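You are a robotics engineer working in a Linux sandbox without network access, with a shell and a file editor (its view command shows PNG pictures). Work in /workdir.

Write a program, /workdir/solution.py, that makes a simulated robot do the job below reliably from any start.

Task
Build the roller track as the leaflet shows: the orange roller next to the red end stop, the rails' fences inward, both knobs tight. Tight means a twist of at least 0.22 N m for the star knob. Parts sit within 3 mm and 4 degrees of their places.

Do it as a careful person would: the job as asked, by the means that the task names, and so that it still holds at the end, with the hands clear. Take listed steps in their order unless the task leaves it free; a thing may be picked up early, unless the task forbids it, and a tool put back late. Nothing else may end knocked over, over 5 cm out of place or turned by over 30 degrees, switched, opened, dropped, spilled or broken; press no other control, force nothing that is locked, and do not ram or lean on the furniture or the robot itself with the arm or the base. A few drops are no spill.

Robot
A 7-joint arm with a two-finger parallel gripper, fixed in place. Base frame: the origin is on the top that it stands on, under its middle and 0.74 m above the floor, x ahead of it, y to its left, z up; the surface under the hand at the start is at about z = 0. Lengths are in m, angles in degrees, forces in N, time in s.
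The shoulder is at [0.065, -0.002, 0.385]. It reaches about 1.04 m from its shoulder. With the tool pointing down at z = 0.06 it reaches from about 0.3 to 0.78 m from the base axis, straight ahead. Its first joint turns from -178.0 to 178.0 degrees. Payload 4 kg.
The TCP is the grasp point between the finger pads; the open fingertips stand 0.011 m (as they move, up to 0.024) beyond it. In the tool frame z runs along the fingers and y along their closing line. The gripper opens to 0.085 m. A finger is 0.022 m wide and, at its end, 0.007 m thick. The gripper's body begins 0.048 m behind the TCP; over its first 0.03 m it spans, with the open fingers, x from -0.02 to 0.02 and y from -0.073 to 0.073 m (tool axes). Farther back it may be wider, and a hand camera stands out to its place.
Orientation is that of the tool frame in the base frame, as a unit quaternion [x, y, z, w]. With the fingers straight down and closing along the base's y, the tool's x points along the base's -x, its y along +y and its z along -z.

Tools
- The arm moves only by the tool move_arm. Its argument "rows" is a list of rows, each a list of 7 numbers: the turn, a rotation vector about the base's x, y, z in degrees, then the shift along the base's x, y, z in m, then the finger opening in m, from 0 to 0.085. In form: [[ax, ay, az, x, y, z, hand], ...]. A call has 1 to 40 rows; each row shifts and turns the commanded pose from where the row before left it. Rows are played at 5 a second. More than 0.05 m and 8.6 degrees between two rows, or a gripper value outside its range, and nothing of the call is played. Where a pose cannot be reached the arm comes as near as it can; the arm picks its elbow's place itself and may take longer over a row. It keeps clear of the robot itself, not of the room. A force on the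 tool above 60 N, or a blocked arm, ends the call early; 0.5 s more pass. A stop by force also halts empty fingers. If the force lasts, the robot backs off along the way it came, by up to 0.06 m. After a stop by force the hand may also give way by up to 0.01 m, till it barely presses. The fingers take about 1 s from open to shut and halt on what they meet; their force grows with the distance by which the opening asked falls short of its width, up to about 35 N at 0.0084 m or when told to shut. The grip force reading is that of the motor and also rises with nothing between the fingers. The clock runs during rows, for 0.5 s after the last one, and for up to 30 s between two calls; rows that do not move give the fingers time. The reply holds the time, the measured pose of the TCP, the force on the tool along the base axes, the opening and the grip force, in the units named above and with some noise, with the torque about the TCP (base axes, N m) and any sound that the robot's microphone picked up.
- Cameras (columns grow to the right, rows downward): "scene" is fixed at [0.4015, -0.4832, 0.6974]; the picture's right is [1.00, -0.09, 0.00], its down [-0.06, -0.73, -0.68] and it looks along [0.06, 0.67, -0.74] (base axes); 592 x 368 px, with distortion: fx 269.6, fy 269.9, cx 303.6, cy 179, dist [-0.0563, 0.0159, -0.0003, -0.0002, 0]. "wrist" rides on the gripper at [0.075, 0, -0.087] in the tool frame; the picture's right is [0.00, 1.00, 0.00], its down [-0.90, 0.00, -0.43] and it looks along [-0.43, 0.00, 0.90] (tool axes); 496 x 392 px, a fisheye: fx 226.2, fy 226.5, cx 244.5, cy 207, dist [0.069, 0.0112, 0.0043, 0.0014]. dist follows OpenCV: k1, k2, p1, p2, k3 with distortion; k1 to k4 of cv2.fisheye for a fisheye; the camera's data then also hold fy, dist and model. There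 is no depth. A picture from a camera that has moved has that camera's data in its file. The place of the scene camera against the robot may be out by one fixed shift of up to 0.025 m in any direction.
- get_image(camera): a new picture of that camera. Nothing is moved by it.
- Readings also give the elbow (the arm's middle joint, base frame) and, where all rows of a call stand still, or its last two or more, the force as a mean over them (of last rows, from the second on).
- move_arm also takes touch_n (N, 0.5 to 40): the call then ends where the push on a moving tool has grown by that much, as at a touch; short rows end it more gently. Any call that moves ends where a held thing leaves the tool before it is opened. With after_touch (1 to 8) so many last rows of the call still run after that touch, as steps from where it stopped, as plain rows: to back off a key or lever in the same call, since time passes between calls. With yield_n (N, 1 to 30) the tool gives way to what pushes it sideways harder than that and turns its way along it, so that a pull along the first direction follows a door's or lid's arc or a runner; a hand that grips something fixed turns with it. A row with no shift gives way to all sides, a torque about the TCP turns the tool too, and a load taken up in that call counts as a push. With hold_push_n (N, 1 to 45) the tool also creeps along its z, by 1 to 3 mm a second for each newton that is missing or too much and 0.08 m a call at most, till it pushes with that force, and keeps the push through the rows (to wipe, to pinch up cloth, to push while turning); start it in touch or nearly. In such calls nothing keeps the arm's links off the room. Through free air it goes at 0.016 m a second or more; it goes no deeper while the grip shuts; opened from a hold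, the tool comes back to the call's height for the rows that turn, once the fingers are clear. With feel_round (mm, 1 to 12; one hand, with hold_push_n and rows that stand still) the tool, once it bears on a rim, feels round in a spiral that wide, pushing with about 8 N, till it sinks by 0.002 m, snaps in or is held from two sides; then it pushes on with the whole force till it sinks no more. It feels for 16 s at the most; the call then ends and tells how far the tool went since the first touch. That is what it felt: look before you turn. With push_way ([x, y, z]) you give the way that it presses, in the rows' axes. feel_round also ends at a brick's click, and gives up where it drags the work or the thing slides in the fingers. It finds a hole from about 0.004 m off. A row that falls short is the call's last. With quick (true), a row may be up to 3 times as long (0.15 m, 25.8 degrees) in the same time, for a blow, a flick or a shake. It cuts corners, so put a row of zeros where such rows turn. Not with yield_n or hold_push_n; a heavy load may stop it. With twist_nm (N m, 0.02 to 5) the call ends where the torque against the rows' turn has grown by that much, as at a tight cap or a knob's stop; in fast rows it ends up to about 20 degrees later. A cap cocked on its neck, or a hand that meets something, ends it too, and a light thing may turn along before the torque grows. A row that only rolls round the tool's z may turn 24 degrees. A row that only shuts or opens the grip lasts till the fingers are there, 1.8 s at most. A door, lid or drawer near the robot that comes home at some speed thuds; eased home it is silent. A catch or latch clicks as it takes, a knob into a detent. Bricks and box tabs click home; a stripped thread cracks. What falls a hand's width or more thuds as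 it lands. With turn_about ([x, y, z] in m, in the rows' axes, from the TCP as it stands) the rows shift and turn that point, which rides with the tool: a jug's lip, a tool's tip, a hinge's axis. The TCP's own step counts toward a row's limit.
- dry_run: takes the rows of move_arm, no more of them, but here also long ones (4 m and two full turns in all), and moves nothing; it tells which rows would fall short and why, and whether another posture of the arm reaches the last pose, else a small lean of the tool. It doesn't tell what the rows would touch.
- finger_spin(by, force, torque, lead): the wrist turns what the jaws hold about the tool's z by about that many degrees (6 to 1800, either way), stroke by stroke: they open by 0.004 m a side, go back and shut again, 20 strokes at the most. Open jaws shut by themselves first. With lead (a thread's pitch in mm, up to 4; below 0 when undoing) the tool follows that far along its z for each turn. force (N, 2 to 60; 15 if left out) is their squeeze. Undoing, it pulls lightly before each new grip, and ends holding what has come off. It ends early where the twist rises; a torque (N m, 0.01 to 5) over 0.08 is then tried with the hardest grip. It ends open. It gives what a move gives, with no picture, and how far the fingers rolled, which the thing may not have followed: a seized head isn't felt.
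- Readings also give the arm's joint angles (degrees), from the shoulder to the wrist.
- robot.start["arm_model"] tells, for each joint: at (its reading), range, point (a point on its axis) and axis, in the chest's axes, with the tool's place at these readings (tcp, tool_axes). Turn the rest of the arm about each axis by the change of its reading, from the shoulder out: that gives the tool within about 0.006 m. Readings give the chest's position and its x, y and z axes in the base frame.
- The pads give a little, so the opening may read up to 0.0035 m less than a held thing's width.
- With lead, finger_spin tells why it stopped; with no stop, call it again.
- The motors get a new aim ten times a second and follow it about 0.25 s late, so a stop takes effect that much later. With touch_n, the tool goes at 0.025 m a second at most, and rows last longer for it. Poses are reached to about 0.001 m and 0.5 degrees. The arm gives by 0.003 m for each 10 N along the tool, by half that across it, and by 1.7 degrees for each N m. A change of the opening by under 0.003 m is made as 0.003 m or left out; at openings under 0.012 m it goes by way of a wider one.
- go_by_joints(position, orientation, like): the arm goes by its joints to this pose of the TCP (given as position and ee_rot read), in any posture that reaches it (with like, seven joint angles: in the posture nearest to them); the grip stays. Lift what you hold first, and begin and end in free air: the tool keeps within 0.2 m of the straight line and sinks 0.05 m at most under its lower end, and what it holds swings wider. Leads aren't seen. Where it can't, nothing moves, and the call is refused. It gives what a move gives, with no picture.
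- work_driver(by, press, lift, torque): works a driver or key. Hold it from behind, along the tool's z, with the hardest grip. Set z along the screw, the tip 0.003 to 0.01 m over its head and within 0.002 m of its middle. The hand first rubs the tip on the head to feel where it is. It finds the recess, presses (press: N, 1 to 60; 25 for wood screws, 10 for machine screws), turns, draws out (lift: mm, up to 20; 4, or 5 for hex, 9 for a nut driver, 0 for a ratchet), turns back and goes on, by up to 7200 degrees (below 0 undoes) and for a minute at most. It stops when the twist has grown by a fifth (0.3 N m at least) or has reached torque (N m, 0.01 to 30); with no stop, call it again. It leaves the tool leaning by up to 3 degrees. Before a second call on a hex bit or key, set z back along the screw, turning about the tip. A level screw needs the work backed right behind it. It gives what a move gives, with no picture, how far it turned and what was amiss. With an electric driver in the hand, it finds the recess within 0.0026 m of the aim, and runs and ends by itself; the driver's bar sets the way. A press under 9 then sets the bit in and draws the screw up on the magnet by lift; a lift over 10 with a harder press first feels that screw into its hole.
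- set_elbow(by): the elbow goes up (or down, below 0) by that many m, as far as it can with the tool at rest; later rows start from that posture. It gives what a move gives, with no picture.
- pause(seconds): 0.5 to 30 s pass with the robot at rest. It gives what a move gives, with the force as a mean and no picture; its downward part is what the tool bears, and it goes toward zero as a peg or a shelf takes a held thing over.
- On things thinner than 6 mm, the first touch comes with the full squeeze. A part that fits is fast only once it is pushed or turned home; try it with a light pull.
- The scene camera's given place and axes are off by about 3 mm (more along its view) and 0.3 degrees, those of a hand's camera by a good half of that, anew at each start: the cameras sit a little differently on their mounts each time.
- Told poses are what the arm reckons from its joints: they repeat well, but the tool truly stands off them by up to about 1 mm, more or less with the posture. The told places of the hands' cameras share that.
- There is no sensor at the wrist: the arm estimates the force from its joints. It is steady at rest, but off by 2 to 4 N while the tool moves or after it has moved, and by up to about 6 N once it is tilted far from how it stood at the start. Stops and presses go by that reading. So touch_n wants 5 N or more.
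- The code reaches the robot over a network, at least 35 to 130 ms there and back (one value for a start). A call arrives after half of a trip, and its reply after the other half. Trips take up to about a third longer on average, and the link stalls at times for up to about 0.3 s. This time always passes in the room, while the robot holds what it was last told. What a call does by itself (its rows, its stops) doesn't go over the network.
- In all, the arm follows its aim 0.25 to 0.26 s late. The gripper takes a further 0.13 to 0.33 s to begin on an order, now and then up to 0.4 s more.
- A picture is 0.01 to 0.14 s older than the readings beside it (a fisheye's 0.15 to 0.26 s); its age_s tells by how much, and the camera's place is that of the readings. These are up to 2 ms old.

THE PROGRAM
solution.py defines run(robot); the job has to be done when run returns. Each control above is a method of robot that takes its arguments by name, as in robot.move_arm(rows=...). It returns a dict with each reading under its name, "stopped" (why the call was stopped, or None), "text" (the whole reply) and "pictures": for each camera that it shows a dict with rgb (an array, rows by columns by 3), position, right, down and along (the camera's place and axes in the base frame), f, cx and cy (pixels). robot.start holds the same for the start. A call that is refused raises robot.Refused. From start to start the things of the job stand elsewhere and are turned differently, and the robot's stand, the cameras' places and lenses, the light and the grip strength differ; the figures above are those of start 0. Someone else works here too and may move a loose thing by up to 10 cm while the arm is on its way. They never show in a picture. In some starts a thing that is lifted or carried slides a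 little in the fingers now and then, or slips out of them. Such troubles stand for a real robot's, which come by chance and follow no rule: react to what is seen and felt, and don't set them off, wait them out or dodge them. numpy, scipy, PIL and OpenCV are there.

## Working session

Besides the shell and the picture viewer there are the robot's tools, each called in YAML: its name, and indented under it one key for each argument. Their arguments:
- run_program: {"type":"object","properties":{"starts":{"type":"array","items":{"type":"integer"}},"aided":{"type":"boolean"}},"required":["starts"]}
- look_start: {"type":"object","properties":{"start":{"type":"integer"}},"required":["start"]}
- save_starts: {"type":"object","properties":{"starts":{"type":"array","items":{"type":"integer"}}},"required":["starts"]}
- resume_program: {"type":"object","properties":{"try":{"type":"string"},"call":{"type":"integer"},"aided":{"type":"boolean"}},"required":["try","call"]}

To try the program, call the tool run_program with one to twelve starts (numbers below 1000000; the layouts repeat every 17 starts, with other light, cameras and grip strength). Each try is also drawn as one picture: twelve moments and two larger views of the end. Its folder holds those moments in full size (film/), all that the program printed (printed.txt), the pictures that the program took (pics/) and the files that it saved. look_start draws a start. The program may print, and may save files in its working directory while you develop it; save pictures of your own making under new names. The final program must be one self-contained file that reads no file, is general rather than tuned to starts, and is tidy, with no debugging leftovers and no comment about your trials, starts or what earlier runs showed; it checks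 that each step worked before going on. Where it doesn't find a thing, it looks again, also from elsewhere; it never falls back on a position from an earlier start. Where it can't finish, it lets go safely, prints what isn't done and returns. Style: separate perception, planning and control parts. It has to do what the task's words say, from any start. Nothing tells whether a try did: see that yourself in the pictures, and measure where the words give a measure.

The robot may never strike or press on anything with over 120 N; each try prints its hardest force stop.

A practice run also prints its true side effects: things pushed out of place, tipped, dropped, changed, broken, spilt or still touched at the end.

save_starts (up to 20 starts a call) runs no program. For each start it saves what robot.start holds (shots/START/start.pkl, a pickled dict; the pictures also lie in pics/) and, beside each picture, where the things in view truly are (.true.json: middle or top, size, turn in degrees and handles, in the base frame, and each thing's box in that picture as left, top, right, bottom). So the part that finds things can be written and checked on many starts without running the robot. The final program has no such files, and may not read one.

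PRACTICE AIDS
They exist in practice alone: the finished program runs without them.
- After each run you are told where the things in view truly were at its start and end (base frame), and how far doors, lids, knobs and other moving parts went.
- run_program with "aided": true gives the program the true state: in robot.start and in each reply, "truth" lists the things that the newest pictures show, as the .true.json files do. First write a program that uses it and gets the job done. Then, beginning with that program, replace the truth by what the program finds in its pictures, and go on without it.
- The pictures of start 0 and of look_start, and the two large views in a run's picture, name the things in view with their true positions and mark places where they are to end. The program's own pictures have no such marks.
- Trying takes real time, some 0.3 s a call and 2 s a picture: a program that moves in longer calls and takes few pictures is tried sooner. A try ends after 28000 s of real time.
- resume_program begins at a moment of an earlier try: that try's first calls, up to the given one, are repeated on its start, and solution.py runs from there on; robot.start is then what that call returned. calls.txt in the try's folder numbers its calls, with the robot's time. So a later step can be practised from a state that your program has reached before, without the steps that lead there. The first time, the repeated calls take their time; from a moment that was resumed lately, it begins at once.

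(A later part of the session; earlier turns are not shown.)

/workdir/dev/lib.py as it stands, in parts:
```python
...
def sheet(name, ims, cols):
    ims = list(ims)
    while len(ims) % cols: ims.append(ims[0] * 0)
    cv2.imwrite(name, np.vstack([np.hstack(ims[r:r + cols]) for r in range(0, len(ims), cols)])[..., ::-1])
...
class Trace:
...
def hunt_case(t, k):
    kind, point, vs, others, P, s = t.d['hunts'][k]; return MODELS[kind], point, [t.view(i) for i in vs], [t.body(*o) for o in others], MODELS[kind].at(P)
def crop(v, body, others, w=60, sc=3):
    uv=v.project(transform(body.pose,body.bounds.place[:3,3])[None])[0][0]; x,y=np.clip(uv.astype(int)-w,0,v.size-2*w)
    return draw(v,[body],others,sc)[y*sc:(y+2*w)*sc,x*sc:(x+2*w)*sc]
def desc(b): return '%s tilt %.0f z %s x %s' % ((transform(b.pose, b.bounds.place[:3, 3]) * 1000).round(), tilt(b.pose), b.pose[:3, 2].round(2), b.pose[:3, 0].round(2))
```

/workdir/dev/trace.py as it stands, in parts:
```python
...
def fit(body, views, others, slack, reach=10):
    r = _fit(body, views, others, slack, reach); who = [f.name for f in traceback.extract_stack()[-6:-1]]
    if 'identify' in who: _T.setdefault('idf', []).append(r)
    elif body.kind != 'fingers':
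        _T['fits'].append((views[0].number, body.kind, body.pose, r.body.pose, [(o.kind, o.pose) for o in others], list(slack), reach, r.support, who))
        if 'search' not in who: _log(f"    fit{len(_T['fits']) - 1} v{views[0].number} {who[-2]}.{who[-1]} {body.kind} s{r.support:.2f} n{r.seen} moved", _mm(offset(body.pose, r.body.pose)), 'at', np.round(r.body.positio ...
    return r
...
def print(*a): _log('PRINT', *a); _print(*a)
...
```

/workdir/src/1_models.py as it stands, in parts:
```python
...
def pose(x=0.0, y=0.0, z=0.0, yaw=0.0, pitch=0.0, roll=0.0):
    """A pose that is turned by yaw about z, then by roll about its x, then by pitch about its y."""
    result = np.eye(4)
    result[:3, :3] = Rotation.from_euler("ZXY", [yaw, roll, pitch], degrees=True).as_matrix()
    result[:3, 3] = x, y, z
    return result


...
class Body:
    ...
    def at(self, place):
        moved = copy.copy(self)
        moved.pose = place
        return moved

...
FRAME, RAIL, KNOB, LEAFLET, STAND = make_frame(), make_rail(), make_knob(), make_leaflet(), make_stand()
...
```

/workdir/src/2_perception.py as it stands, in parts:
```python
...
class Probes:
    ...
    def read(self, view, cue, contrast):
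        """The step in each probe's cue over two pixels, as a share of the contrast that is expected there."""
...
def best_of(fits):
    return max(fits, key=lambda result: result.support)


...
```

```bash
cd /workdir && cat dev/lib.py dev/trace.py dev/drop.py dev/build.sh dev/ed.py dev/tt.sh dev/tq.sh; ls dev runs
```

```text
import glob, pickle, json, sys, time
for _f in sorted(glob.glob('/workdir/src/[1-9]*.py')): exec(compile(open(_f).read(), _f, 'exec'))
np.set_printoptions(precision=2, suppress=True, linewidth=200)
def tool_of(r):
    T = np.eye(4); T[:3,:3] = Rotation.from_quat(r['ee_rot']).as_matrix(); T[:3,3] = r['position']; return T
M0 = np.eye(4); M0[:3,3] = .07506, 0, -.08727; M0[:3,:3] = Rotation.from_euler('ZYX', [90, 0, -25.48], degrees=True).as_matrix()
def mkview(l, r, err=np.zeros(3)):
    v = View(r['pictures']['wrist'], l['grip_width'], Mount(M0, np.asarray(err))); v.rgb = r['pictures']['wrist']['rgb']; return v
def oldlog(run, err=np.zeros(3)):
    return {n: mkview(l, r, err) for n, l, r in pickle.load(open(run + '/log.pkl', 'rb')) if 'wrist' in r['pictures']}
def shot(i, err=np.zeros(3)):
    d = pickle.load(open(f'/workdir/shots/{i}/start.pkl', 'rb')); return mkview(d, d, err)
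def draw(view, bodies, others=(), sc=2, hand=False, im=None):
    if im is None: im = cv2.resize(view.rgb, None, fx=sc, fy=sc, interpolation=cv2.INTER_CUBIC)
    for b in bodies:
        p = Probes(view, b, [o for o in list(bodies) + list(others) if o is not b], 2.0)
        if not len(p.pixels): continue
        m, f = p.peaks()
        for uv, mm, ff in zip(p.pixels, m, f):
            c = (0, 255, 0) if ff and abs(mm) < 0.8 else (255, 0, 255) if ff else (255, 0, 0)
            cv2.circle(im, tuple(np.rint(((uv + .5) * sc - .5) * 16).astype(int).tolist()), 14, c, -1, cv2.LINE_AA, 4)
    if hand:
        X, Y = np.meshgrid(np.arange(496.), np.arange(392.)); d, m = cast([view.hand], view.eye, view.rays(np.stack([X, Y], -1).reshape(-1, 2)))
        mk = cv2.resize(np.isfinite(d).reshape(392, 496).astype(np.uint8), None, fx=sc, fy=sc, interpolation=cv2.INTER_NEAREST)
        im[cv2.morphologyEx(mk, cv2.MORPH_GRADIENT, np.ones((2, 2))) > 0] = (0, 255, 255)
    return im
def sheet(name, ims, cols):
    ims = list(ims)
    while len(ims) % cols: ims.append(ims[0] * 0)
    cv2.imwrite(name, np.vstack([np.hstack(ims[r:r + cols]) for r in range(0, len(ims), cols)])[..., ::-1])
def mm(o): return np.r_[o[:3] * 1000, o[3:]]
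def refine_dims(make, dims, items, free, sigma=0.002, rounds=3, bias=True):
    """items: list of (view, pose, others, slack, extra) ; jointly fits dims and per-item poses"""
    dims = dict(dims); items = [list(i) for i in items]; cur = [i[1] for i in items]
    for _ in range(rounds):
        n = len(free); N = n + 6 * len(items); A = np.zeros((N, N)); b = np.zeros(N)
        for k, (v, T0, others, slack, extra) in enumerate(items):
            body = make(*extra, dims).at(cur[k]); p = Probes(v, body, others, 2.5)
            if len(p.index) < 5: continue
            m, f = p.peaks(); J = np.zeros((len(m), N)); J[:, n + 6 * k:n + 6 * k + 6] = p.levers
            for j, key in enumerate(free):
                d2 = dict(dims); d2[key] += 1e-6; loc = make(*extra, d2).at(cur[k]).edges(v.eye)[0]
                if len(loc) != len(body.edges(v.eye)[0]): continue
                J[:, j] = ((v.project(transform(cur[k], loc[p.index]))[0] - p.pixels) * p.across).sum(1) / 1e-6
            w = f / (1 + (m / 0.7) ** 2); A += (J.T * w) @ J; b += (J.T * w) @ m
            s = slice(n + 6 * k, n + 6 * k + 6); A[s, s] += np.diag(np.array(slack, float) ** -2); b[s] -= offset(T0, cur[k]) / np.array(slack, float) ** 2
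        A[:n, :n] += np.eye(n) / sigma ** 2; A += np.eye(N) * 1e-6
        x = np.linalg.solve(A, b)
        for j, key in enumerate(free): dims[key] += x[j]
        cur = [nudged(c, x[n + 6 * k:n + 6 * k + 6]) for k, c in enumerate(cur)]
    sd = np.sqrt(np.diag(np.linalg.inv(A)))[:n]
    print(' '.join(f'{k}={dims[k]*1000:.2f}({s*1000:.2f})' for k, s in zip(free, sd)))
    return dims, cur
def truth(i):
    T={}
    for j in range(i%17,57,17):
        for f in glob.glob(f'/workdir/shots/{j}/pics/*.true.json'):
            for t in json.load(open(f))['things']:
                k={'track frame':'frame','guide rail':'rail','star knob':'knob','brake roller':'orange roller'}.get(t['name'],t['name'])
                c=np.array(t['centre'][:2]); y=t['yaw']
                if k=='leaflet': y+=90; c=c-0.092*np.array([np.cos(np.radians(y)),np.sin(np.radians(y))])
                if 'roller' in k: y+=90
                if not any(np.hypot(*(c-o[:2]))<.01 for o in T.get(k,[])): T.setdefault(k,[]).append(np.r_[c,y])
    return T
def surveylog(run):
    L=pickle.load(open(run+'/log.pkl','rb')); m=calibrate([(r['pictures']['wrist'],tool_of(l)) for n,l,r in L]); V=[]
    for n,l,r in L: v=View(r['pictures']['wrist'],l['grip_width'],m); v.rgb=r['pictures']['wrist']['rgb']; V.append(v)
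    return V,m
class Trace:
    def __init__(s, run):
        s.d = pickle.load(open(glob.glob(f'/workdir/runs/{run}*/trace.pkl')[0], 'rb')); s.fits = s.d['fits']; s.cache = {}
    def view(s, n):
        if n not in s.cache:
            p, o, m, _ = s.d['views'][n]; v = View(p, o, Mount(*m)); v.rgb = p['rgb']; s.cache[n] = v
        return s.cache[n]
    def body(s, kind, P): return {**MODELS, 'stand': STAND, 'rack': RACK}[kind].at(P)
    def case(s, k):
        n, kind, guess, res, others, slack, reach, sup, who = s.fits[k]
        return s.view(n), s.body(kind, guess), s.body(kind, res), [s.body(*o) for o in others], slack, reach
    def pic(s, k, sc=2, body=None):
        v, g, r, o, _, _ = s.case(k); im = draw(v, [body or r], o, sc)
        cv2.putText(im, f'fit{k} {s.fits[k][1]} {s.fits[k][7]:.2f}', (5, 22), 0, .7, (255, 255, 255), 2); return im
def oldframepic(t,k,sc=2):
    v,g,r,o,_,_=t.case(k); rails=[pose(0,s*STUD_LINE,BEAM_TOP,90-90*s) for s in (-1,1)]
    return t.pic(k,sc,joined(FRAME,RAIL,rails).at(r.pose))
def full_track(nrail=2, nroll=5, knobs=0):
    S=SEATS[:nroll]+SEATS[5:5+nrail]+SEATS[7:7+knobs]
    return make_track([MODELS[s.kind].at(pose(s.x,s.y,s.z,s.yaw)) for s in S])
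def picviews(run, after=8):
    """groups of survey views of a run, from its pics folder"""
    groups=[[]]
    for k,f in enumerate(sorted(glob.glob(f'/workdir/runs/{run}/pics/*_wrist.png'))):
        j=json.load(open(f[:-3]+'json'))
        if j['position'][2]>.38 and k>0: j['rgb']=cv2.imread(f)[...,::-1].copy(); groups[-1].append(j)
        elif groups[-1]: groups.append([])
    m=calibrate([(p,camera_pose(p)@inverse(M0)) for p in groups[0][:5]]); out=[]
    for g in groups:
        V=[View(p,WIDE_OPEN,m) for p in g]
        for v,p in zip(V,g): v.rgb=p['rgb']
        if V: out.append(V)
    return out
def bench_with(n):
    b=Bench()
    for s in SEATS[:n]: b.fitted[s]=pose(s.x,s.y,s.z,s.yaw)
    return b
def hunt_case(t, k):
    kind, point, vs, others, P, s = t.d['hunts'][k]; return MODELS[kind], point, [t.view(i) for i in vs], [t.body(*o) for o in others], MODELS[kind].at(P)
def crop(v, body, others, w=60, sc=3):
    uv=v.project(transform(body.pose,body.bounds.place[:3,3])[None])[0][0]; x,y=np.clip(uv.astype(int)-w,0,v.size-2*w)
    return draw(v,[body],others,sc)[y*sc:(y+2*w)*sc,x*sc:(x+2*w)*sc]
def desc(b): return '%s tilt %.0f z %s x %s' % ((transform(b.pose, b.bounds.place[:3, 3]) * 1000).round(), tilt(b.pose), b.pose[:3, 2].round(2), b.pose[:3, 0].round(2))


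# ---- development trace (not part of the final file) ----
import pickle, sys, time, traceback
_T = {'lines': [], 'views': [], 'fits': [], 'truth': [], 'n': 0, 'state': None}
np.set_printoptions(precision=2, suppress=True, linewidth=220)
def _log(*a): _T['lines'].append(' '.join(str(x) for x in a))
def _mm(o): return np.r_[o[:3] * 1000, o[3:]]
class _Robot:
    def __init__(s, r): s.r = r; s.start = r.start; s.Refused = r.Refused
    def __getattr__(s, name):
        def call(**k):
            out = getattr(s.r, name)(**k); _T['n'] += 1
            if out.get('truth'): _T['truth'].append((_T['n'], out['truth']))
            if 'position' in out:
                _T['state'] = out; who = [f.name for f in traceback.extract_stack()[-7:-1] if f.name not in ('play', '_pl', 'call', 'advance', 'run', 'build', 'fit_next')]
                extra = [l for l in out['text'].split('\n') if l.split(':')[0] not in ('time', 'position', 'ee_rot', 'force', 'mean force', 'ft_torque', 'grip_width', 'grip_force', 'joint angles', 'elbow', 'chest position', 'chest axes', "joints allow a turn about the tool's z of")]
                p = posture_of(told_pose(out))
                _log(f"#{_T['n']} {out['time']:.1f} {'.'.join(who)} {len(k.get('rows', []))}", [x for x in k if x not in ('rows', 'seconds', 'push_way') and k[x]] or '', out['position'], 'y%.1f p%.1f r%.1f' % (wrap(p[0] + p[3]), p[4], p[5]), 'F', out['force'], 'T', out['ft_torque'], 'g', out['grip_width'], out['grip_force'], 'J', [int(j) for j in out['joint angles']], *[e.replace('the force on the tool changed by as much as was asked', 'touch').split('; the commanded')[0] for e in extra])
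            return out
        return call
_View_init = View.__init__
def _vi(self, picture, opening, mount):
    _View_init(self, picture, opening, mount); self.number = len(_T['views']); _T['views'].append((picture, opening, tuple(mount), _T['n']))
View.__init__ = _vi
_fit = fit
def fit(body, views, others, slack, reach=10):
    r = _fit(body, views, others, slack, reach); who = [f.name for f in traceback.extract_stack()[-6:-1]]
    if 'identify' in who: _T.setdefault('idf', []).append(r)
    elif body.kind != 'fingers':
        _T['fits'].append((views[0].number, body.kind, body.pose, r.body.pose, [(o.kind, o.pose) for o in others], list(slack), reach, r.support, who))
        if 'search' not in who: _log(f"    fit{len(_T['fits']) - 1} v{views[0].number} {who[-2]}.{who[-1]} {body.kind} s{r.support:.2f} n{r.seen} moved", _mm(offset(body.pose, r.body.pose)), 'at', np.round(r.body.position * 1000, 1), round(heading(r.body.pose), 1))
    return r
_play = Arm.play
def _pl(self, path, **g):
    r = _play(self, path, **g)
    _T['lines'][-1] += ' miss ' + str(np.round(np.r_[leg(path[-1], self.tool)[3:] * 1000, leg(path[-1], self.tool)[:3]], 1)); return r
Arm.play = _pl
_stock = Bench.take_stock
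def _ts(self, views):
    t = time.process_time(); _stock(self, views); _log('    stock %.1fs' % (time.process_time() - t), [(b.kind, *np.round(b.position, 3).tolist(), round(heading(b.pose))) for b in self.bodies()[1:]], 'lacks', {k: self.lacks(k) for k in HANDLING if self.lacks(k)})
Bench.take_stock = _ts
def _desc(b): return '%s tilt %.0f z %s x %s' % ((transform(b.pose, b.bounds.place[:3, 3]) * 1000).round(), tilt(b.pose), b.pose[:3, 2].round(2), b.pose[:3, 0].round(2))
_identify = identify
def identify(model, point, views, others):
    t = time.process_time(); _T['idf'] = []; r = _identify(model, point, views, others); f = best_of(_T['idf'][-4:])
    _T.setdefault('hunts', []).append((model.kind, point, [v.number for v in views], [(o.kind, o.pose) for o in others], f.body.pose, f.support))
    _log('    HUNT%d' % (len(_T['hunts']) - 1), model.kind, (point * 1000).round(), len(views), 'views %.0fs s%.2f n%d' % (time.process_time() - t, f.support, f.seen), _desc(f.body), 'OK' if r else 'no'); return r
_hunt = Job.hunt
def _hu(self, kind, views):
    _T.setdefault('surveys', []).append((kind, [v.number for v in views], [(o.kind, o.pose) for o in self.bench.bodies()], _T['n'], len(_T.get('hunts', [])))); _hunt(self, kind, views)
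Job.hunt = _hu
_right = plan_righting
def plan_righting(part, sites, obstacles):
    t = time.process_time(); r = _right(part, sites, obstacles)
    _log('    RIGHT %.0fs' % (time.process_time() - t), _desc(part), *([] if r is None else ['take', posture_of(part.pose @ r.grasp), 'put', posture_of(r.put), 'w', r.hold.width, r.hold.cost, '->', _desc(part.at(r.put @ inverse(r.grasp)))])); return r
_print = print
def print(*a): _log('PRINT', *a); _print(*a)
_run = run
def run(robot):
    t = time.time()
    try: _run(_Robot(robot))
    except Exception: _log(traceback.format_exc()); raise
    finally:
        _log('real time', time.time() - t, 'cpu', time.process_time())
        open('trace.txt', 'w').write('\n'.join(_T['lines']) + '\n'); pickle.dump({k: _T.get(k, []) for k in ('views', 'fits', 'truth', 'hunts', 'surveys')}, open('trace.pkl', 'wb'))


# ---- development only: injected drops ----
_D = {'rng': None, 'drops': Counter(), 'last': False}
_DROP_MAX, _DROP_LATE, _TIGHTEN, _ROLLERS, _TIME = {'rail': 2, 'knob': 2}, 0.0, False, False, 1500
_travel = Arm.travel
def _tr(self, goal, obstacles):
    if _D['rng'] is None: _D['rng'] = np.random.default_rng(int(self.robot.start['pictures']['wrist']['rgb'].sum()))
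    if not (self.load and _D['drops'][self.load.kind] < _DROP_MAX.get(self.load.kind, 0) and traceback.extract_stack()[-2].name == 'aim'):
        return _travel(self, goal, obstacles)
    path = plan_route(self.tool, goal, self.state["joint angles"][6], max(self.opening, self.asked), self.load, obstacles)
    if path is None: return _travel(self, goal, obstacles)
    rows = []
    for step in map(leg, [self.aim] + path[:-1], path):
        count = int(max(np.linalg.norm(step[:3]) / self.ROW_TURN, np.linalg.norm(step[3:]) / self.ROW_SHIFT)) + 1
        rows += [(step / count).tolist() + [0.0] for _ in range(count)]
    k = int(_D['rng'].integers(int(_DROP_LATE * len(rows)), len(rows))); rows = rows[:k + 4]; w = self.gripped + 0.012
    for r in rows[k:]: r[6] = w
    rows += [[0.0] * 6 + [w]] * 3
    _D['drops'][self.load.kind] += 1; print('DROP', self.load.kind, k, 'of', len(path))
    for first in range(0, len(rows), 40): self.state = self.call('move_arm', rows=rows[first:first + 40])
    self.aim = self.tool; self.play([self.aim])
Arm.travel = _tr
_tighten = Job.tighten
def _tg(self, seat):
    if _TIGHTEN: _tighten(self, seat)
    else: self.bench.tight.add(seat)
Job.tighten = _tg
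_advance = Job.advance
def _ad(self):
    if self.arm.state['time'] > _TIME or _D.get('misses', 0) >= 1: self.TRIES = 0; return
    try: _advance(self)
    except Setback as s:
        if 'was found' in str(s) or "get at" in str(s): _D['misses'] = _D.get('misses', 0) + 1
        raise
Job.advance = _ad
_build = Job.build
def _bu(self):
    if not _ROLLERS: del SEATS[:5]
    _build(self)
Job.build = _bu
_take_stock = Bench.take_stock
def _tk(self, views):
    _take_stock(self, views)
Bench.take_stock = _tk
cd /workdir; if [ "$1" = final ]; then cat src/[1-5]*.py > solution.py; elif [ "$1" = drop ]; then cat src/[1-5]*.py dev/trace.py dev/drop.py > solution.py; echo "$2" >> solution.py; else cat src/[1-5]*.py dev/trace.py > solution.py; fi; python3 -m py_compile solution.py && wc -l solution.py
def sub(f,a,b):
    f='/workdir/src/'+{1:'1_models.py',2:'2_perception.py',3:'3_planning.py',4:'4_control.py',5:'5_job.py'}[f]
    s=open(f).read(); assert s.count(a)==1,(f,a,s.count(a)); open(f,'w').write(s.replace(a,b))
def between(f,a,z,b):
    f='/workdir/src/'+{1:'1_models.py',2:'2_perception.py',3:'3_planning.py',4:'4_control.py',5:'5_job.py'}[f]
    s=open(f).read(); assert s.count(a)==1,(f,a,s.count(a)); i=s.index(a); j=s.index(z,i+len(a)) if z else len(s); open(f,'w').write(s[:i]+b+s[j:])
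# compact trace: tt.sh run from to
sed -n "$2,$3p" /workdir/runs/$1/trace.txt | sed 's/ J \[[^]]*\]//; s/stops so far: [0-9]*, the hardest at [0-9]* N//; s/stopped in row/stop/; s/the torque against the turn grew by as much as was asked/TW/' | grep -v "survey\|shoot.rest" | cut -c1-${4:-190}
# tightening lines where the fingers are prised or near: tq.sh run
grep "stroke\.\(turn\|resists\)\|resists\.\|PRINT\|stroke.set_opening" /workdir/runs/$1/trace.txt | sed 's/ J \[[^]]*\]//; s/stops so far: [0-9]*, the hardest at [0-9]* N//; s/stopped in row/stop/; s/the torque grew by the amount asked/TW/; s/miss.*//; s/tighten\.//g; s/\[0\.[0-9]*, -\?0\.[0-9]*, /[/' 
dev:
base.py
build.sh
c1.py
cam.py
colours.pkl
drop.py
ed.py
lib.py
logm.py
mem.py
mont.py
p1.py
p2.py
s1.py
s2.py
s3.py
s4.py
s5.py
strays.pkl
survey_run.py
t1.py
t10.py
t11.py
t12.py
t13.py
t2.py
t20.py
t3.py
t4.py
t5.py
t6.py
t7.py
t8.py
t9.py
tq.sh
trace.py
tt.sh
v1.py
v2.py
v3.py
v4.py
v5.py
v6.py
v7.py
w1.py
w2.py
w3.py
w4.py
w5.py
w6.py
w7.py
w8.py
w9.py
x0.py
x1.py
x2.py

runs:
002_start0
003_start0
004_start0
005_start0
006_start0
009_start0
009_start1
009_start11
009_start12
009_start13
009_start14
009_start15
009_start4
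009_start6
010_start18
010_start21
010_start22
010_start23
010_start25
010_start28
010_start29
010_start30
010_start31
010_start32
010_start33
010_start34
011_start0
012_start0
013_start0
013_start5
014_start0
014_start15
014_start4
014_start5
015_start103
015_start104
015_start105
015_start108
015_start109
015_start110
015_start111
015_start112
015_start113
015_start114
015_start115
015_start116
016_start208
016_start216
017_start204
017_start205
017_start206
017_start207
017_start209
017_start210
017_start211
017_start212
017_start213
017_start214
017_start215
017_start225
018_start0
018_start1
018_start10
018_start15
018_start2
018_start3
018_start4
018_start5
018_start6
018_start7
018_start8
018_start9
019_start217
019_start218
019_start219
019_start220
019_start221
019_start222
019_start223
019_start224
019_start226
019_start227
019_start229
019_start242
020_start0
020_start1
020_start2
020_start3
020_start6
020_start9
```

```bash
cd /workdir && grep "HUNT\|RIGHT\|PRINT" runs/020_start*/trace.txt | cut -c6-230; cat dev/x2.py | head -40; python3 - <<'E'
exec(open('/workdir/dev/lib.py').read())
t=Trace('020_start9'); print(len(t.d['truth'])); print(t.d['truth'][5])
E
```

```text
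020_start0/trace.txt:PRINT DROP rail 2 of 18
020_start0/trace.txt:PRINT Setback: the rail slipped out of the fingers
020_start0/trace.txt:PRINT DROP knob 8 of 25
020_start0/trace.txt:PRINT Setback: the knob slipped out of the fingers
020_start0/trace.txt:PRINT DROP knob 14 of 18
020_start0/trace.txt:PRINT Setback: the knob slipped out of the fingers
020_start0/trace.txt:    HUNT0 knob [ -88. -146.   53.] 2 views 5s s0.11 n190 [-160. -179.   55.] tilt 95 z [ 0.28 -0.96 -0.09] x [-0.06  0.08 -0.99] no
020_start0/trace.txt:    HUNT1 knob [365. 640.  30.] 4 views 10s s0.31 n392 [374. 609.  24.] tilt 104 z [-0.02  0.97 -0.24] x [-0.56 -0.21 -0.8 ] no
020_start0/trace.txt:    HUNT2 knob [281.  87.  30.] 3 views 18s s0.78 n214 [279.  89.  36.] tilt 177 z [ 0.04 -0.03 -1.  ] x [-1.    0.   -0.04] OK
020_start0/trace.txt:    RIGHT 3s [279.  89.  36.] tilt 177 z [ 0.04 -0.03 -1.  ] x [-1.    0.   -0.04]
020_start0/trace.txt:    RIGHT 2s [279.  89.  36.] tilt 177 z [ 0.04 -0.03 -1.  ] x [-1.    0.   -0.04]
020_start0/trace.txt:PRINT Setback: the hand can't get at the knob
020_start0/trace.txt:PRINT Not done: left knob not fitted
020_start1/trace.txt:PRINT DROP rail 22 of 22
020_start1/trace.txt:PRINT Setback: the rail slipped out of the fingers
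020_start1/trace.txt:    HUNT0 rail [223. 156.  33.] 3 views 13s s0.86 n987 [225. 151.  28.] tilt 1 z [ 0.02 -0.    1.  ] x [-0.01  1.    0.  ] OK
020_start1/trace.txt:PRINT DROP knob 6 of 23
020_start1/trace.txt:PRINT Setback: the knob slipped out of the fingers
020_start1/trace.txt:PRINT Setback: the knob is not where it was seen
020_start1/trace.txt:    HUNT1 knob [455.  -8.  31.] 4 views 14s s0.73 n310 [455. -10.  46.] tilt 178 z [-0.04 -0.01 -1.  ] x [ 0.45  0.89 -0.03] OK
020_start1/trace.txt:    RIGHT 3s [455. -10.  46.] tilt 178 z [-0.04 -0.01 -1.  ] x [ 0.45  0.89 -0.03] take [-41.18   0.37   0.04 -75.58  53.56  -1.55] put [  7.59   0.3    0.03 -58.21 -70.     0.  ] w 0.0325 0 -> [ 540. -18
020_start1/trace.txt:PRINT Setback: the knob is not where it was seen
020_start1/trace.txt:PRINT Setback: the knob is not where it was seen
020_start1/trace.txt:PRINT DROP knob 5 of 21
020_start1/trace.txt:PRINT Setback: the knob slipped out of the fingers
020_start1/trace.txt:    HUNT2 knob [422.  45.  30.] 4 views 16s s0.71 n390 [418.  44.  23.] tilt 78 z [0.97 0.1  0.2 ] x [ 0.14  0.44 -0.89] OK
020_start1/trace.txt:    RIGHT 1s [418.  44.  23.] tilt 78 z [0.97 0.1  0.2 ] x [ 0.14  0.44 -0.89]
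020_start1/trace.txt:    RIGHT 2s [418.  44.  23.] tilt 78 z [0.97 0.1  0.2 ] x [ 0.14  0.44 -0.89]
020_start1/trace.txt:PRINT Setback: the hand can't get at the knob
020_start1/trace.txt:PRINT Not done: left knob not fitted
020_start2/trace.txt:PRINT DROP rail 12 of 15
020_start2/trace.txt:PRINT Setback: the rail slipped out of the fingers
020_start2/trace.txt:    HUNT0 rail [269. 216.  50.] 4 views 20s s0.79 n962 [270. 218.  60.] tilt 85 z [ 0.96 -0.28  0.09] x [ 0.29  0.91 -0.3 ] OK
020_start2/trace.txt:    RIGHT 1s [270. 218.  60.] tilt 85 z [ 0.96 -0.28  0.09] x [ 0.29  0.91 -0.3 ] take [55.64  0.32  0.09 18.02  5.41 -5.19] put [ 36.32   0.51   0.08 -27.2   24.   -50.  ] w 0.003 0 -> [372.  40.  72.] t
020_start2/trace.txt:    HUNT1 rail [361.  33.  21.] 4 views 20s s0.83 n847 [361.  32.  20.] tilt 76 z [-0.33 -0.91  0.24] x [ 0.94 -0.34 -0.01] OK
020_start2/trace.txt:    RIGHT 1s [361.  32.  20.] tilt 76 z [-0.33 -0.91  0.24] x [ 0.94 -0.34 -0.01] take [ 19.59   0.35   0.05 -39.46   0.33 -14.16] put [ 36.39   0.51   0.07 -27.27  24.   -50.  ] w 0.003 0 -> [372.  39.  
020_start2/trace.txt:    HUNT2 rail [357.  24.   9.] 4 views 18s s0.89 n981 [360.  22.  18.] tilt 90 z [-0.14 -0.99  0.  ] x [ 0.99 -0.14 -0.  ] OK
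020_start2/trace.txt:    RIGHT 1s [360.  22.  18.] tilt 90 z [-0.14 -0.99  0.  ] x [ 0.99 -0.14 -0.  ] take [  5.28   0.33   0.05 -13.28   0.06  -0.22] put [ 47.19   0.43   0.07 -68.06 -24.   -50.  ] w 0.003 15.0 -> [370.  40
020_start2/trace.txt:PRINT DROP knob 7 of 28
020_start2/trace.txt:PRINT Setback: the knob slipped out of the fingers
020_start2/trace.txt:    HUNT3 knob [327.  56.  20.] 4 views 18s s0.74 n305 [326.  56.  20.] tilt 175 z [ 0.09 -0.02 -1.  ] x [-0.8   0.6  -0.08] OK
020_start2/trace.txt:    RIGHT 3s [326.  56.  20.] tilt 175 z [ 0.09 -0.02 -1.  ] x [-0.8   0.6  -0.08]
020_start2/trace.txt:PRINT DROP knob 5 of 23
020_start2/trace.txt:PRINT Setback: the knob slipped out of the fingers
020_start2/trace.txt:    HUNT4 knob [327.  57.  17.] 4 views 17s s0.73 n295 [327.  56.  20.] tilt 179 z [ 0.    0.02 -1.  ] x [-0.12 -0.99 -0.02] OK
020_start2/trace.txt:    HUNT5 knob [333. 686.  36.] 3 views 7s s0.29 n302 [307. 663.  30.] tilt 80 z [0.01 0.99 0.17] x [ 0.16  0.17 -0.97] no
020_start2/trace.txt:    HUNT6 knob [ 285. -205.   19.] 4 views 10s s0.87 n351 [ 286. -209.   14.] tilt 80 z [-0.34  0.93  0.17] x [ 0.44  0.31 -0.84] OK
020_start2/trace.txt:    RIGHT 2s [327.  56.  20.] tilt 179 z [ 0.    0.02 -1.  ] x [-0.12 -0.99 -0.02] take [16.09  0.28  0.03 66.99  3.72  0.02] put [ 21.97   0.37   0.03 -99.09 -65.     0.  ] w 0.0325 30 -> [ 472. -143.   
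020_start2/trace.txt:    HUNT7 knob [ 474. -123.   21.] 4 views 13s s0.88 n385 [ 473. -121.   17.] tilt 91 z [ 0.4  -0.92 -0.03] x [ 0.46  0.23 -0.86] OK
020_start2/trace.txt:    HUNT8 knob [ 285. -208.   27.] 4 views 10s s0.88 n346 [ 285. -209.   15.] tilt 80 z [-0.34  0.93  0.17] x [ 0.44  0.31 -0.84] OK
020_start2/trace.txt:    RIGHT 1s [ 473. -121.   17.] tilt 91 z [ 0.4  -0.92 -0.03] x [ 0.46  0.23 -0.86] take [-27.91   0.52   0.03 -38.46  21.46   0.82] put [  27.46    0.38    0.04 -104.57  -70.      0.  ] w 0.0374 15 -> [
020_start2/trace.txt:    HUNT9 knob [336. 691.  30.] 3 views 5s s0.34 n324 [319. 663.  27.] tilt 83 z [-0.02  0.99  0.12] x [ 0.1   0.12 -0.99] no
020_start2/trace.txt:    HUNT10 knob [ 284. -202.   13.] 4 views 7s s0.88 n349 [ 285. -209.   15.] tilt 80 z [-0.34  0.92  0.17] x [ 0.44  0.32 -0.84] OK
020_start2/trace.txt:    RIGHT 1s [ 285. -209.   15.] tilt 80 z [-0.34  0.92  0.17] x [ 0.44  0.32 -0.84] take [-40.1    0.27   0.03 -29.78  -5.19   1.26] put [ 9.12  0.53  0.04  0.   45.    0.  ] w 0.0374 0 -> [363.  49.  22
020_start2/trace.txt:PRINT Not done: right knob not fitted, left knob not fitted
020_start3/trace.txt:PRINT DROP rail 11 of 13
020_start3/trace.txt:PRINT Setback: the rail slipped out of the fingers
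020_start3/trace.txt:    HUNT0 rail [285. 189.  59.] 4 views 18s s0.77 n1434 [284. 191.  59.] tilt 13 z [0.06 0.22 0.97] x [ 0.07  0.97 -0.23] OK
020_start3/trace.txt:PRINT Setback: the rail is not where it was seen
020_start3/trace.txt:PRINT DROP knob 16 of 33
020_start3/trace.txt:PRINT Setback: the knob slipped out of the fingers
020_start3/trace.txt:    HUNT1 knob [ -94. -141.   41.] 2 views 7s s0.35 n225 [-123. -174.    7.] tilt 70 z [0.94 0.   0.35] x [ 0.28  0.6  -0.75] no
020_start3/trace.txt:    HUNT2 knob [ -84. -155.   56.] 2 views 7s s0.11 n188 [-146. -202.   29.] tilt 98 z [ 0.95 -0.27 -0.14] x [-0.09  0.17 -0.98] no
020_start3/trace.txt:    HUNT3 knob [325. -29.  23.] 4 views 11s s0.72 n367 [325. -33.  13.] tilt 85 z [-0.94  0.34  0.08] x [ 0.11  0.49 -0.86] OK
020_start3/trace.txt:    RIGHT 1s [325. -33.  13.] tilt 85 z [-0.94  0.34  0.08] x [ 0.11  0.49 -0.86] take [ -6.46   0.25   0.03 -13.74  -0.26   0.02] put [-14.71   0.51   0.04   0.    45.    -0.  ] w 0.0374 0 -> [344. -74. 
020_start3/trace.txt:    HUNT4 knob [303. -66.  17.] 3 views 9s s0.88 n210 [303. -65.  21.] tilt 177 z [-0.04  0.01 -1.  ] x [-0.95 -0.29  0.04] OK
020_start3/trace.txt:    RIGHT 2s [303. -65.  21.] tilt 177 z [-0.04  0.01 -1.  ] x [-0.95 -0.29  0.04] take [-14.65   0.32   0.03   1.77  12.6    0.12] put [-68.86   0.29   0.03 114.15 -65.    -0.  ] w 0.0374 30 -> [368. -65
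020_start3/trace.txt:    HUNT5 knob [ -88. -163.   80.] 3 views 10s s0.00 n285 [-197. -172.   71.] tilt 3 z [-0.04 -0.    1.  ] x [-1.   -0.02 -0.04] no
020_start3/trace.txt:    HUNT6 knob [388. 639.  33.] 4 views 12s s0.25 n374 [370. 635.  10.] tilt 99 z [-0.01  0.99 -0.16] x [-0.55 -0.13 -0.82] no
020_start3/trace.txt:    HUNT7 knob [369. -65.  14.] 4 views 10s s0.84 n387 [367. -67.  15.] tilt 81 z [0.7  0.7  0.16] x [-0.28  0.46 -0.84] OK
020_start3/trace.txt:    RIGHT 2s [367. -67.  15.] tilt 81 z [0.7  0.7  0.16] x [-0.28  0.46 -0.84] take [-2.84  0.37  0.03 48.28 11.07  1.28] put [-74.62   0.31   0.04 119.91 -70.     0.  ] w 0.0374 0 -> [355. -78.  19.] til
020_start3/trace.txt:PRINT DROP knob 15 of 23
020_start3/trace.txt:PRINT Setback: the knob slipped out of the fingers
020_start3/trace.txt:    HUNT8 knob [-117. -113.   53.] 2 views 6s s0.00 n195 [-164. -104.    8.] tilt 12 z [0.19 0.06 0.98] x [-0.94 -0.28  0.2 ] no
020_start3/trace.txt:    HUNT9 knob [349. 421.  56.] 4 views 12s s0.33 n305 [370. 446.  18.] tilt 153 z [ 0.08 -0.45 -0.89] x [ 0.35  0.85 -0.4 ] no
020_start3/trace.txt:    HUNT10 knob [376. 636.  38.] 4 views 11s s0.32 n427 [359. 627.  54.] tilt 73 z [0.   0.96 0.29] x [-0.37  0.27 -0.89] no
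020_start3/trace.txt:PRINT Setback: the arm was held up on its way
020_start3/trace.txt:PRINT Setback: the arm was held up on its way
020_start3/trace.txt:PRINT Setback: the arm was held up on its way
020_start3/trace.txt:PRINT Setback: the arm was held up on its way
020_start3/trace.txt:PRINT Not done: right knob not fitted, left knob not fitted
020_start6/trace.txt:PRINT DROP rail 4 of 11
020_start6/trace.txt:PRINT Setback: the rail slipped out of the fingers
020_start6/trace.txt:    HUNT0 rail [ 377. -328.    9.] 4 views 14s s0.92 n625 [ 357. -312.   12.] tilt 3 z [ 0.01 -0.05  1.  ] x [0.99 0.16 0.  ] no
020_start6/trace.txt:    HUNT1 rail [ 367. -328.   10.] 4 views 16s s0.89 n651 [ 357. -313.   12.] tilt 4 z [ 0.01 -0.07  1.  ] x [0.99 0.16 0.  ] no
020_start6/trace.txt:    HUNT2 rail [ 338. -308.    9.] 4 views 16s s0.62 n1231 [ 342. -302.   14.] tilt 124 z [ 0.09 -0.82 -0.57] x [ 0.99  0.11 -0.  ] OK
020_start6/trace.txt:    RIGHT 0s [ 342. -302.   14.] tilt 124 z [ 0.09 -0.82 -0.57] x [ 0.99  0.11 -0.  ] take [-57.98   0.57   0.04  64.26   0.01  34.47] put [ -82.21    0.58    0.05 -124.57   12.    -50.  ] w 0.003 0 -> [ 
020_start6/trace.txt:PRINT Setback: the rail is not where it was seen
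020_start6/trace.txt:    HUNT3 rail [ 341. -306.   13.] 4 views 16s s0.61 n1196 [ 326. -302.   16.] tilt 1 z [ 0.   -0.02  1.  ] x [ 0.99  0.11 -0.  ] no
020_start6/trace.txt:    HUNT4 rail [ 376. -326.    9.] 4 views 18s s0.94 n617 [ 357. -313.   12.] tilt 3 z [ 0.01 -0.05  1.  ] x [0.99 0.16 0.  ] OK
020_start6/trace.txt:PRINT Setback: the hand can't get at the rail
020_start6/trace.txt:PRINT Not done: right rail not fitted, left rail not fitted, right knob not fitted, left knob not fitted
020_start9/trace.txt:PRINT DROP rail 1 of 16
020_start9/trace.txt:PRINT Setback: the rail slipped out of the fingers
020_start9/trace.txt:PRINT DROP knob 22 of 27
020_start9/trace.txt:PRINT Setback: the knob slipped out of the fingers
020_start9/trace.txt:    HUNT0 knob [ 316. -319.   24.] 4 views 12s s0.79 n317 [ 315. -318.   20.] tilt 175 z [ 0.05 -0.07 -1.  ] x [-0.57  0.82 -0.08] OK
020_start9/trace.txt:    RIGHT 2s [ 315. -318.   20.] tilt 175 z [ 0.05 -0.07 -1.  ] x [-0.57  0.82 -0.08] take [-52.01   0.47   0.03  -3.24  10.15   0.25] put [-13.38   0.4    0.03 -95.93 -65.     0.  ] w 0.0325 30 -> [ 353.
020_start9/trace.txt:    HUNT1 knob [ -73. -166.   82.] 3 views 7s s0.24 n313 [-134. -169.   67.] tilt 92 z [-1.    0.03 -0.04] x [ 0.04  0.03 -1.  ] no
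020_start9/trace.txt:    HUNT2 knob [ 365. -359.   23.] 4 views 12s s0.86 n374 [ 365. -357.   15.] tilt 91 z [-0.17 -0.99 -0.01] x [ 0.49 -0.07 -0.87] OK
020_start9/trace.txt:    RIGHT 2s [ 365. -357.   15.] tilt 91 z [-0.17 -0.99 -0.01] x [ 0.49 -0.07 -0.87] take [-59.39   0.56   0.03 -40.25  20.52  -0.56] put [  -7.98    0.41    0.04 -101.34  -70.     -0.  ] w 0.0374 15 -> [
020_start9/trace.txt:PRINT DROP knob 12 of 27
020_start9/trace.txt:PRINT Setback: the knob slipped out of the fingers
020_start9/trace.txt:    HUNT3 knob [-147.  -65.   15.] 2 views 4s s0.17 n220 [-159.  -84.   22.] tilt 87 z [-1.    0.07  0.05] x [-0.05  0.02 -1.  ] no
020_start9/trace.txt:    HUNT4 knob [-107. -135.   38.] 2 views 4s s0.00 n202 [-153. -120.   14.] tilt 16 z [ 0.23 -0.15  0.96] x [ 0.8  -0.53 -0.28] no
020_start9/trace.txt:    HUNT5 knob [ -86. -171.   83.] 3 views 9s s0.07 n300 [-173. -166.   61.] tilt 86 z [ 1.   -0.01  0.06] x [ 0.06 -0.   -1.  ] no
020_start9/trace.txt:    HUNT6 knob [374. 592.  30.] 4 views 13s s0.29 n409 [362. 558.  22.] tilt 92 z [ 0.01  1.   -0.04] x [-0.05 -0.04 -1.  ] no
020_start9/trace.txt:    HUNT7 knob [344. 398.  24.] 4 views 13s s0.29 n405 [333. 393.  23.] tilt 56 z [ 0.02 -0.83  0.56] x [-0.   -0.56 -0.83] no
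020_start9/trace.txt:    HUNT8 knob [-107. -135.   38.] 2 views 5s s0.00 n193 [-164. -130.   10.] tilt 2 z [-0.02  0.02  1.  ] x [-0.8   0.6  -0.03] no
020_start9/trace.txt:    HUNT9 knob [375. 592.  30.] 4 views 10s s0.26 n413 [373. 558.  23.] tilt 91 z [-0.02  1.   -0.02] x [-0.02 -0.02 -1.  ] no
020_start9/trace.txt:    HUNT10 knob [327. 403.  15.] 4 views 14s s0.20 n367 [316. 377.  22.] tilt 101 z [ 0.65  0.74 -0.2 ] x [-0.35  0.06 -0.93] no
020_start9/trace.txt:    HUNT11 knob [373. 592.  31.] 4 views 10s s0.27 n389 [360. 563.  33.] tilt 102 z [ 0.02  0.98 -0.21] x [-0.76 -0.13 -0.64] no
020_start9/trace.txt:    HUNT12 knob [-318.  138.   25.] 4 views 7s s0.05 n385 [-261.  130.   42.] tilt 53 z [ 0.71 -0.36  0.6 ] x [ 0.68  0.14 -0.72] no
020_start9/trace.txt:    HUNT13 knob [ 353. -192.   27.] 4 views 7s s0.80 n400 [ 352. -191.   15.] tilt 81 z [0.94 0.29 0.15] x [ 0.27 -0.43 -0.86] OK
020_start9/trace.txt:    RIGHT 1s [ 352. -191.   15.] tilt 81 z [0.94 0.29 0.15] x [ 0.27 -0.43 -0.86] take [-24.93   0.4    0.03  42.12  11.33   0.38] put [  -8.63    0.41    0.04 -100.68  -70.     -0.  ] w 0.0374 0 -> [ 360
020_start9/trace.txt:PRINT Not done: right knob not fitted, left knob not fitted
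exec(open('dev/x1.py').read().split("if __name__")[0])
def suspects(E, model, count):
    cell=.005; size=2*np.sort(model.bounds.half)[-1]
    xs=np.arange(-.3,.85,cell); ys=np.arange(-.8,.8,cell); zs=np.arange(.003,.11,cell); X,Y=np.meshgrid(xs,ys,indexing='ij')
    G=np.stack([E.votes(np.dstack([X,Y,X*0+z])) for z in zs],-1)
    def mean(w,h): return ndimage.uniform_filter(G,(w,w,h),mode='constant')
    if model.kind=='knob': S=mean(3,3)-(mean(15,3)*225-mean(9,3)*81)/144*1.5
    else: S=ndimage.gaussian_filter(G*(G>.6),(12,12,2),mode='constant')
    out=[]
    for _ in range(count):
        i=np.array(np.unravel_index(S.argmax(),S.shape)); out.append((i*cell+[xs[0],ys[0],zs[0]],S.max())); r=int(size/cell*.6)+3
        S[max(0,i[0]-r):i[0]+r,max(0,i[1]-r):i[1]+r]=0
    return out
def climb(E, model, centre, others, n=160):
    rng=np.random.default_rng(0); pts=np.vstack([transform(s.place,s.shell(.008)) for s in model.solids if s.material in('yellow','dark')])
    pts=pts[rng.permutation(len(pts))[:90]]; mid=model.bounds.place[:3,3]; pts=(pts-mid)*.94; half=model.bounds.half.max()
    def score(R,t):
        P=np.einsum('nij,pj->npi',R.as_matrix(),pts)+t[:,None]
        return (E.votes(P)*(P[...,2]>-.001)).mean(1)
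    R=Rotation.random(20*n,random_state=0); t=centre+rng.normal(size=(20*n,3))*[.2*half,.2*half,.008]; s=score(R,t); k=np.argsort(-s)[:n]; R,t,s=R[k],t[k],s[k]
    for sp in np.geomspace(1,.1,50):
        R2=R*Rotation.from_rotvec(rng.normal(size=(n,3))*sp*.006/np.sqrt((model.bounds.half**2).sum()-model.bounds.half**2)*(rng.random((n,1))<.7))
        t2=t+R.apply(rng.normal(size=(n,3))*sp*(.003+.05*model.bounds.half)); s2=score(R2,t2); b=s2>s
        R=Rotation.from_quat(np.where(b[:,None],R2.as_quat(),R.as_quat())); t=np.where(b[:,None],t2,t); s=np.maximum(s,s2)
    out=[]; full=model.shell(.02)
    for i in np.argsort(-s):
        P=np.eye(4); P[:3,:3]=R[i].as_matrix(); P[:3,3]=t[i]-R[i].apply(mid); body=model.at(P)
        if all(o.distance(transform(P,full)).max()>.005 for o,_ in out): out.append((body,s[i]))
    return out
def describe(b): return '%s tilt %d z-axis %s x %s'%((transform(b.pose,b.bounds.place[:3,3])*1000).round(),np.degrees(np.arccos(b.pose[2,2])),b.pose[:3,2].round(2),b.pose[:3,0].round(2))
if __name__=='__main__':
  ims=[]
  for run in [r for r in C if C[r][0]==sys.argv[2]]:
    kind,b,V=case(run,int(sys.argv[1])); others=b.bodies(); E=Evidence(V,kind,others); model=MODELS[kind]; S=suspects(E,model,3)
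    print(run,len(V),[((c*1000).round().tolist(),round(float(s),2)) for c,s in S])
    c=S[0][0]; t0=time.time(); near=sorted(range(len(V)),key=lambda i:-share_in_sight(V[i],model.at(pose(*c)),others)**2/np.linalg.norm(V[i].eye-c))[:5]
    E.views,E.maps=[V[i] for i in near],[E.maps[i] for i in near]
    H=climb(E,model,c,others); t1=time.time(); slack=[.004]*3+list(np.degrees(.004/np.sqrt((model.bounds.half**2).sum()-model.bounds.half**2)))
    F=[(fit(fit(h,E.views[:4],others,slack,5).body,E.views[:4],others,slack,3),i,s) for i,(h,s) in enumerate(H[:16])]; F.sort(key=lambda f:-f[0].support)
    print('   %d hyps %.1fs %.1fs'%(len(H),t1-t0,time.time()-t1))
396
(6, [{'name': 'steel roller', 'centre': [0.33, 0.587, 0.019], 'size': [0.03, 0.03, 0.182], 'yaw': -90.0, 'tilt': 90, 'foot_top_z': [0.004, 0.034]}, {'name': 'steel roller', 'centre': [0.33, 0.363, 0.019], 'size': [0.03, 0.03, 0.182], 'yaw': -90.0, 'tilt': 90, 'foot_top_z': [0.004, 0.034]}, {'name': 'steel roller', 'centre': [0.33, 0.475, 0.019], 'size': [0.03, 0.03, 0.182], 'yaw': -90.0, 'tilt': 90, 'foot_top_z': [0.004, 0.034]}, {'name': 'steel roller', 'centre': [0.33, 0.419, 0.019], 'size': [0.03, 0.03, 0.182], 'yaw': -90.0, 'tilt': 90, 'foot_top_z': [0.004, 0.034]}, {'name': 'brake roller', 'centre': [0.33, 0.531, 0.019], 'size': [0.03, 0.03, 0.182], 'yaw': -90.0, 'tilt': 90, 'foot_top_z': [0.004, 0.034]}, {'name': 'guide rail', 'centre': [0.299, -0.07, 0.013], 'size': [0.28, 0.038, 0.025], 'yaw': 10.0, 'tilt': 0, 'foot_top_z': [0.0, 0.025]}, {'name': 'guide rail', 'centre': [0.393, -0.187, 0.013], 'size': [0.28, 0.038, 0.025], 'yaw': -14.0, 'tilt': 0, 'foot_top_z': [0.0, 0.025]}, {'name': 'star knob', 'centre': [0.153, -0.342, 0.02], 'size': [0.037, 0.032, 0.039], 'yaw': 101.0, 'tilt': 0, 'foot_top_z': [0.0,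 0.039]}, {'name': 'star knob', 'centre': [0.36, -0.35, 0.02], 'size': [0.037, 0.032, 0.039], 'yaw': 175.0, 'tilt': 0, 'foot_top_z': [0.0, 0.039]}, {'name': 'track frame', 'centre': [0.33, 0.15, 0.039], 'size': [0.3, 0.236, 0.078], 'yaw': -90.0, 'tilt': 0, 'foot_top_z': [0.0, 0.078]}, {'name': 'leaflet', 'centre': [0.649, 0.141, 0.133], 'size': [0.42, 0.193, 0.265], 'yaw': -82.0, 'tilt': 0, 'foot_top_z': [0.0, 0.265]}])
```

```bash
cd /workdir && grep -l "held up" runs/01[5-9]*/trace.txt; cat > dev/h1.py <<'E'
exec(open('/workdir/dev/lib.py').read())
NAME={'knob':'star knob','rail':'guide rail','steel roller':'steel roller','orange roller':'brake roller'}
def truths(t, n, kind):
    """things of that kind seen around call n"""
    out=[]
    for m,things in sorted(t.d['truth'], key=lambda x:abs(x[0]-n))[:30]:
        for th in things:
            if th['name']==NAME[kind] and not any(np.linalg.norm(np.subtract(th['centre'],o['centre']))<.006 for o in out): out.append(th)
    return out
def cases(pattern):
    for f in sorted(glob.glob(f'/workdir/runs/{pattern}/trace.pkl')):
        run=f.split('/')[-2]; t=Trace(run+'/../'+run)
        for k,h in enumerate(t.d['hunts']):
            n=t.d['views'][h[2][0]][3]; T=truths(t,n,h[0]); th=min(T,key=lambda th:np.linalg.norm(th['centre']-h[1])) if T else None
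            if th is not None and np.linalg.norm(th['centre']-h[1])>.06: th=None
            yield run,t,k,th
if __name__=='__main__':
    for run,t,k,th in cases('020*'):
        m,p,V,O,b=hunt_case(t,k); print(run,k,m.kind,len(V),'%.2f'%t.d['hunts'][k][5],desc(b)[:28],'|',th and (th['centre'],th['tilt'],th['foot_top_z']))
E
python3 dev/h1.py
```

```text
020_start0 0 knob 2 0.11 [-160. -179.   55.] tilt 95  | None
020_start0 1 knob 4 0.31 [374. 609.  24.] tilt 104 z  | None
020_start0 2 knob 3 0.78 [279.  89.  36.] tilt 177 z  | ([0.278, 0.09, 0.036], 180, [0.016, 0.055])
020_start1 0 rail 3 0.86 [225. 151.  28.] tilt 1 z [  | ([0.226, 0.152, 0.029], 0, [0.016, 0.041])
020_start1 1 knob 4 0.73 [455. -10.  46.] tilt 178 z  | ([0.455, -0.011, 0.02], 0, [0.0, 0.039])
020_start1 2 knob 4 0.71 [418.  44.  23.] tilt 78 z [ | ([0.419, 0.044, 0.023], 79, [0.002, 0.044])
020_start2 0 rail 4 0.79 [270. 218.  60.] tilt 85 z [ | ([0.271, 0.217, 0.061], 85, [0.0, 0.121])
020_start2 1 rail 4 0.83 [361.  32.  20.] tilt 76 z [ | ([0.36, 0.031, 0.021], 77, [0.0, 0.042])
020_start2 2 rail 4 0.89 [360.  22.  18.] tilt 90 z [ | ([0.359, 0.021, 0.019], 90, [0.0, 0.038])
020_start2 3 knob 4 0.74 [326.  56.  20.] tilt 175 z  | ([0.327, 0.055, 0.02], 180, [0.0, 0.039])
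020_start2 4 knob 4 0.73 [327.  56.  20.] tilt 179 z  | ([0.327, 0.055, 0.02], 180, [0.0, 0.039])
020_start2 5 knob 3 0.29 [307. 663.  30.] tilt 80 z [ | None
020_start2 6 knob 4 0.87 [ 286. -209.   14.] tilt 80  | ([0.284, -0.209, 0.015], 80, [-0.012, 0.042])
020_start2 7 knob 4 0.88 [ 473. -121.   17.] tilt 91  | ([0.472, -0.122, 0.016], 90, [-0.008, 0.041])
020_start2 8 knob 4 0.88 [ 285. -209.   15.] tilt 80  | ([0.284, -0.209, 0.015], 80, [-0.012, 0.042])
020_start2 9 knob 3 0.34 [319. 663.  27.] tilt 83 z [ | None
020_start2 10 knob 4 0.88 [ 285. -209.   15.] tilt 80  | ([0.284, -0.209, 0.015], 80, [-0.012, 0.042])
020_start3 0 rail 4 0.77 [284. 191.  59.] tilt 13 z [ | ([0.284, 0.19, 0.06], 13, [0.016, 0.103])
020_start3 1 knob 2 0.35 [-123. -174.    7.] tilt 70  | None
020_start3 2 knob 2 0.11 [-146. -202.   29.] tilt 98  | None
020_start3 3 knob 4 0.72 [325. -33.  13.] tilt 85 z [ | ([0.327, -0.034, 0.016], 90, [0.0, 0.032])
020_start3 4 knob 3 0.88 [303. -65.  21.] tilt 177 z  | ([0.302, -0.065, 0.02], 180, [0.0, 0.039])
020_start3 5 knob 3 0.00 [-197. -172.   71.] tilt 3 z | None
020_start3 6 knob 4 0.25 [370. 635.  10.] tilt 99 z [ | None
020_start3 7 knob 4 0.84 [367. -67.  15.] tilt 81 z [ | ([0.366, -0.067, 0.015], 81, [-0.004, 0.034])
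020_start3 8 knob 2 0.00 [-164. -104.    8.] tilt 12  | None
020_start3 9 knob 4 0.33 [370. 446.  18.] tilt 153 z  | None
020_start3 10 knob 4 0.32 [359. 627.  54.] tilt 73 z [ | None
020_start6 0 rail 4 0.92 [ 357. -312.   12.] tilt 3 z | ([0.357, -0.313, 0.013], 0, [0.0, 0.025])
020_start6 1 rail 4 0.89 [ 357. -313.   12.] tilt 4 z | ([0.357, -0.313, 0.013], 0, [0.0, 0.025])
020_start6 2 rail 4 0.62 [ 342. -302.   14.] tilt 124 | ([0.324, -0.302, 0.016], 0, [0.003, 0.028])
020_start6 3 rail 4 0.61 [ 326. -302.   16.] tilt 1 z | ([0.357, -0.313, 0.013], 0, [0.0, 0.025])
020_start6 4 rail 4 0.94 [ 357. -313.   12.] tilt 3 z | ([0.357, -0.313, 0.013], 0, [0.0, 0.025])
020_start9 0 knob 4 0.79 [ 315. -318.   20.] tilt 175 | ([0.314, -0.32, 0.02], 180, [0.0, 0.039])
020_start9 1 knob 3 0.24 [-134. -169.   67.] tilt 92  | None
020_start9 2 knob 4 0.86 [ 365. -357.   15.] tilt 91  | ([0.364, -0.358, 0.016], 90, [0.0, 0.032])
020_start9 3 knob 2 0.17 [-159.  -84.   22.] tilt 87  | None
020_start9 4 knob 2 0.00 [-153. -120.   14.] tilt 16  | None
020_start9 5 knob 3 0.07 [-173. -166.   61.] tilt 86  | None
020_start9 6 knob 4 0.29 [362. 558.  22.] tilt 92 z [ | None
020_start9 7 knob 4 0.29 [333. 393.  23.] tilt 56 z [ | None
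020_start9 8 knob 2 0.00 [-164. -130.   10.] tilt 2 z | None
020_start9 9 knob 4 0.26 [373. 558.  23.] tilt 91 z [ | None
020_start9 10 knob 4 0.20 [316. 377.  22.] tilt 101 z  | None
020_start9 11 knob 4 0.27 [360. 563.  33.] tilt 102 z  | None
020_start9 12 knob 4 0.05 [-261.  130.   42.] tilt 53  | None
020_start9 13 knob 4 0.80 [ 352. -191.   15.] tilt 81  | ([0.352, -0.192, 0.015], 80, [-0.012, 0.042])
```

```bash
cd /workdir && cat > dev/h2.py <<'E'
exec(open('/workdir/dev/h1.py').read().split("if __name__")[0])
t=Trace('020_start1'); m,p,V,O,b=hunt_case(t,1)
up=best_of([fit(KNOB.at(pose(.455,-.011,0,y)),V,O,[.004,.004,.002,2,2,8],8) for y in (0,20,40)])
up=fit(up.body,V,O,[.004,.004,.002,2,2,8],4); print(up.support,up.seen,desc(up.body))
ims=[crop(v,up.body,O,45,4) for v in V]+[crop(v,b,O,45,4) for v in V]
t=Trace('020_start2'); m,p,V,O,b=hunt_case(t,3); ims+=[crop(v,b,O,45,4) for v in V]
sheet('/workdir/m1.png',ims,4)
E
python3 dev/h2.py
```

```text
0.7222222222222222 378 [455. -11.  20.] tilt 1 z [-0.    0.02  1.  ] x [1.   0.06 0.  ]
```

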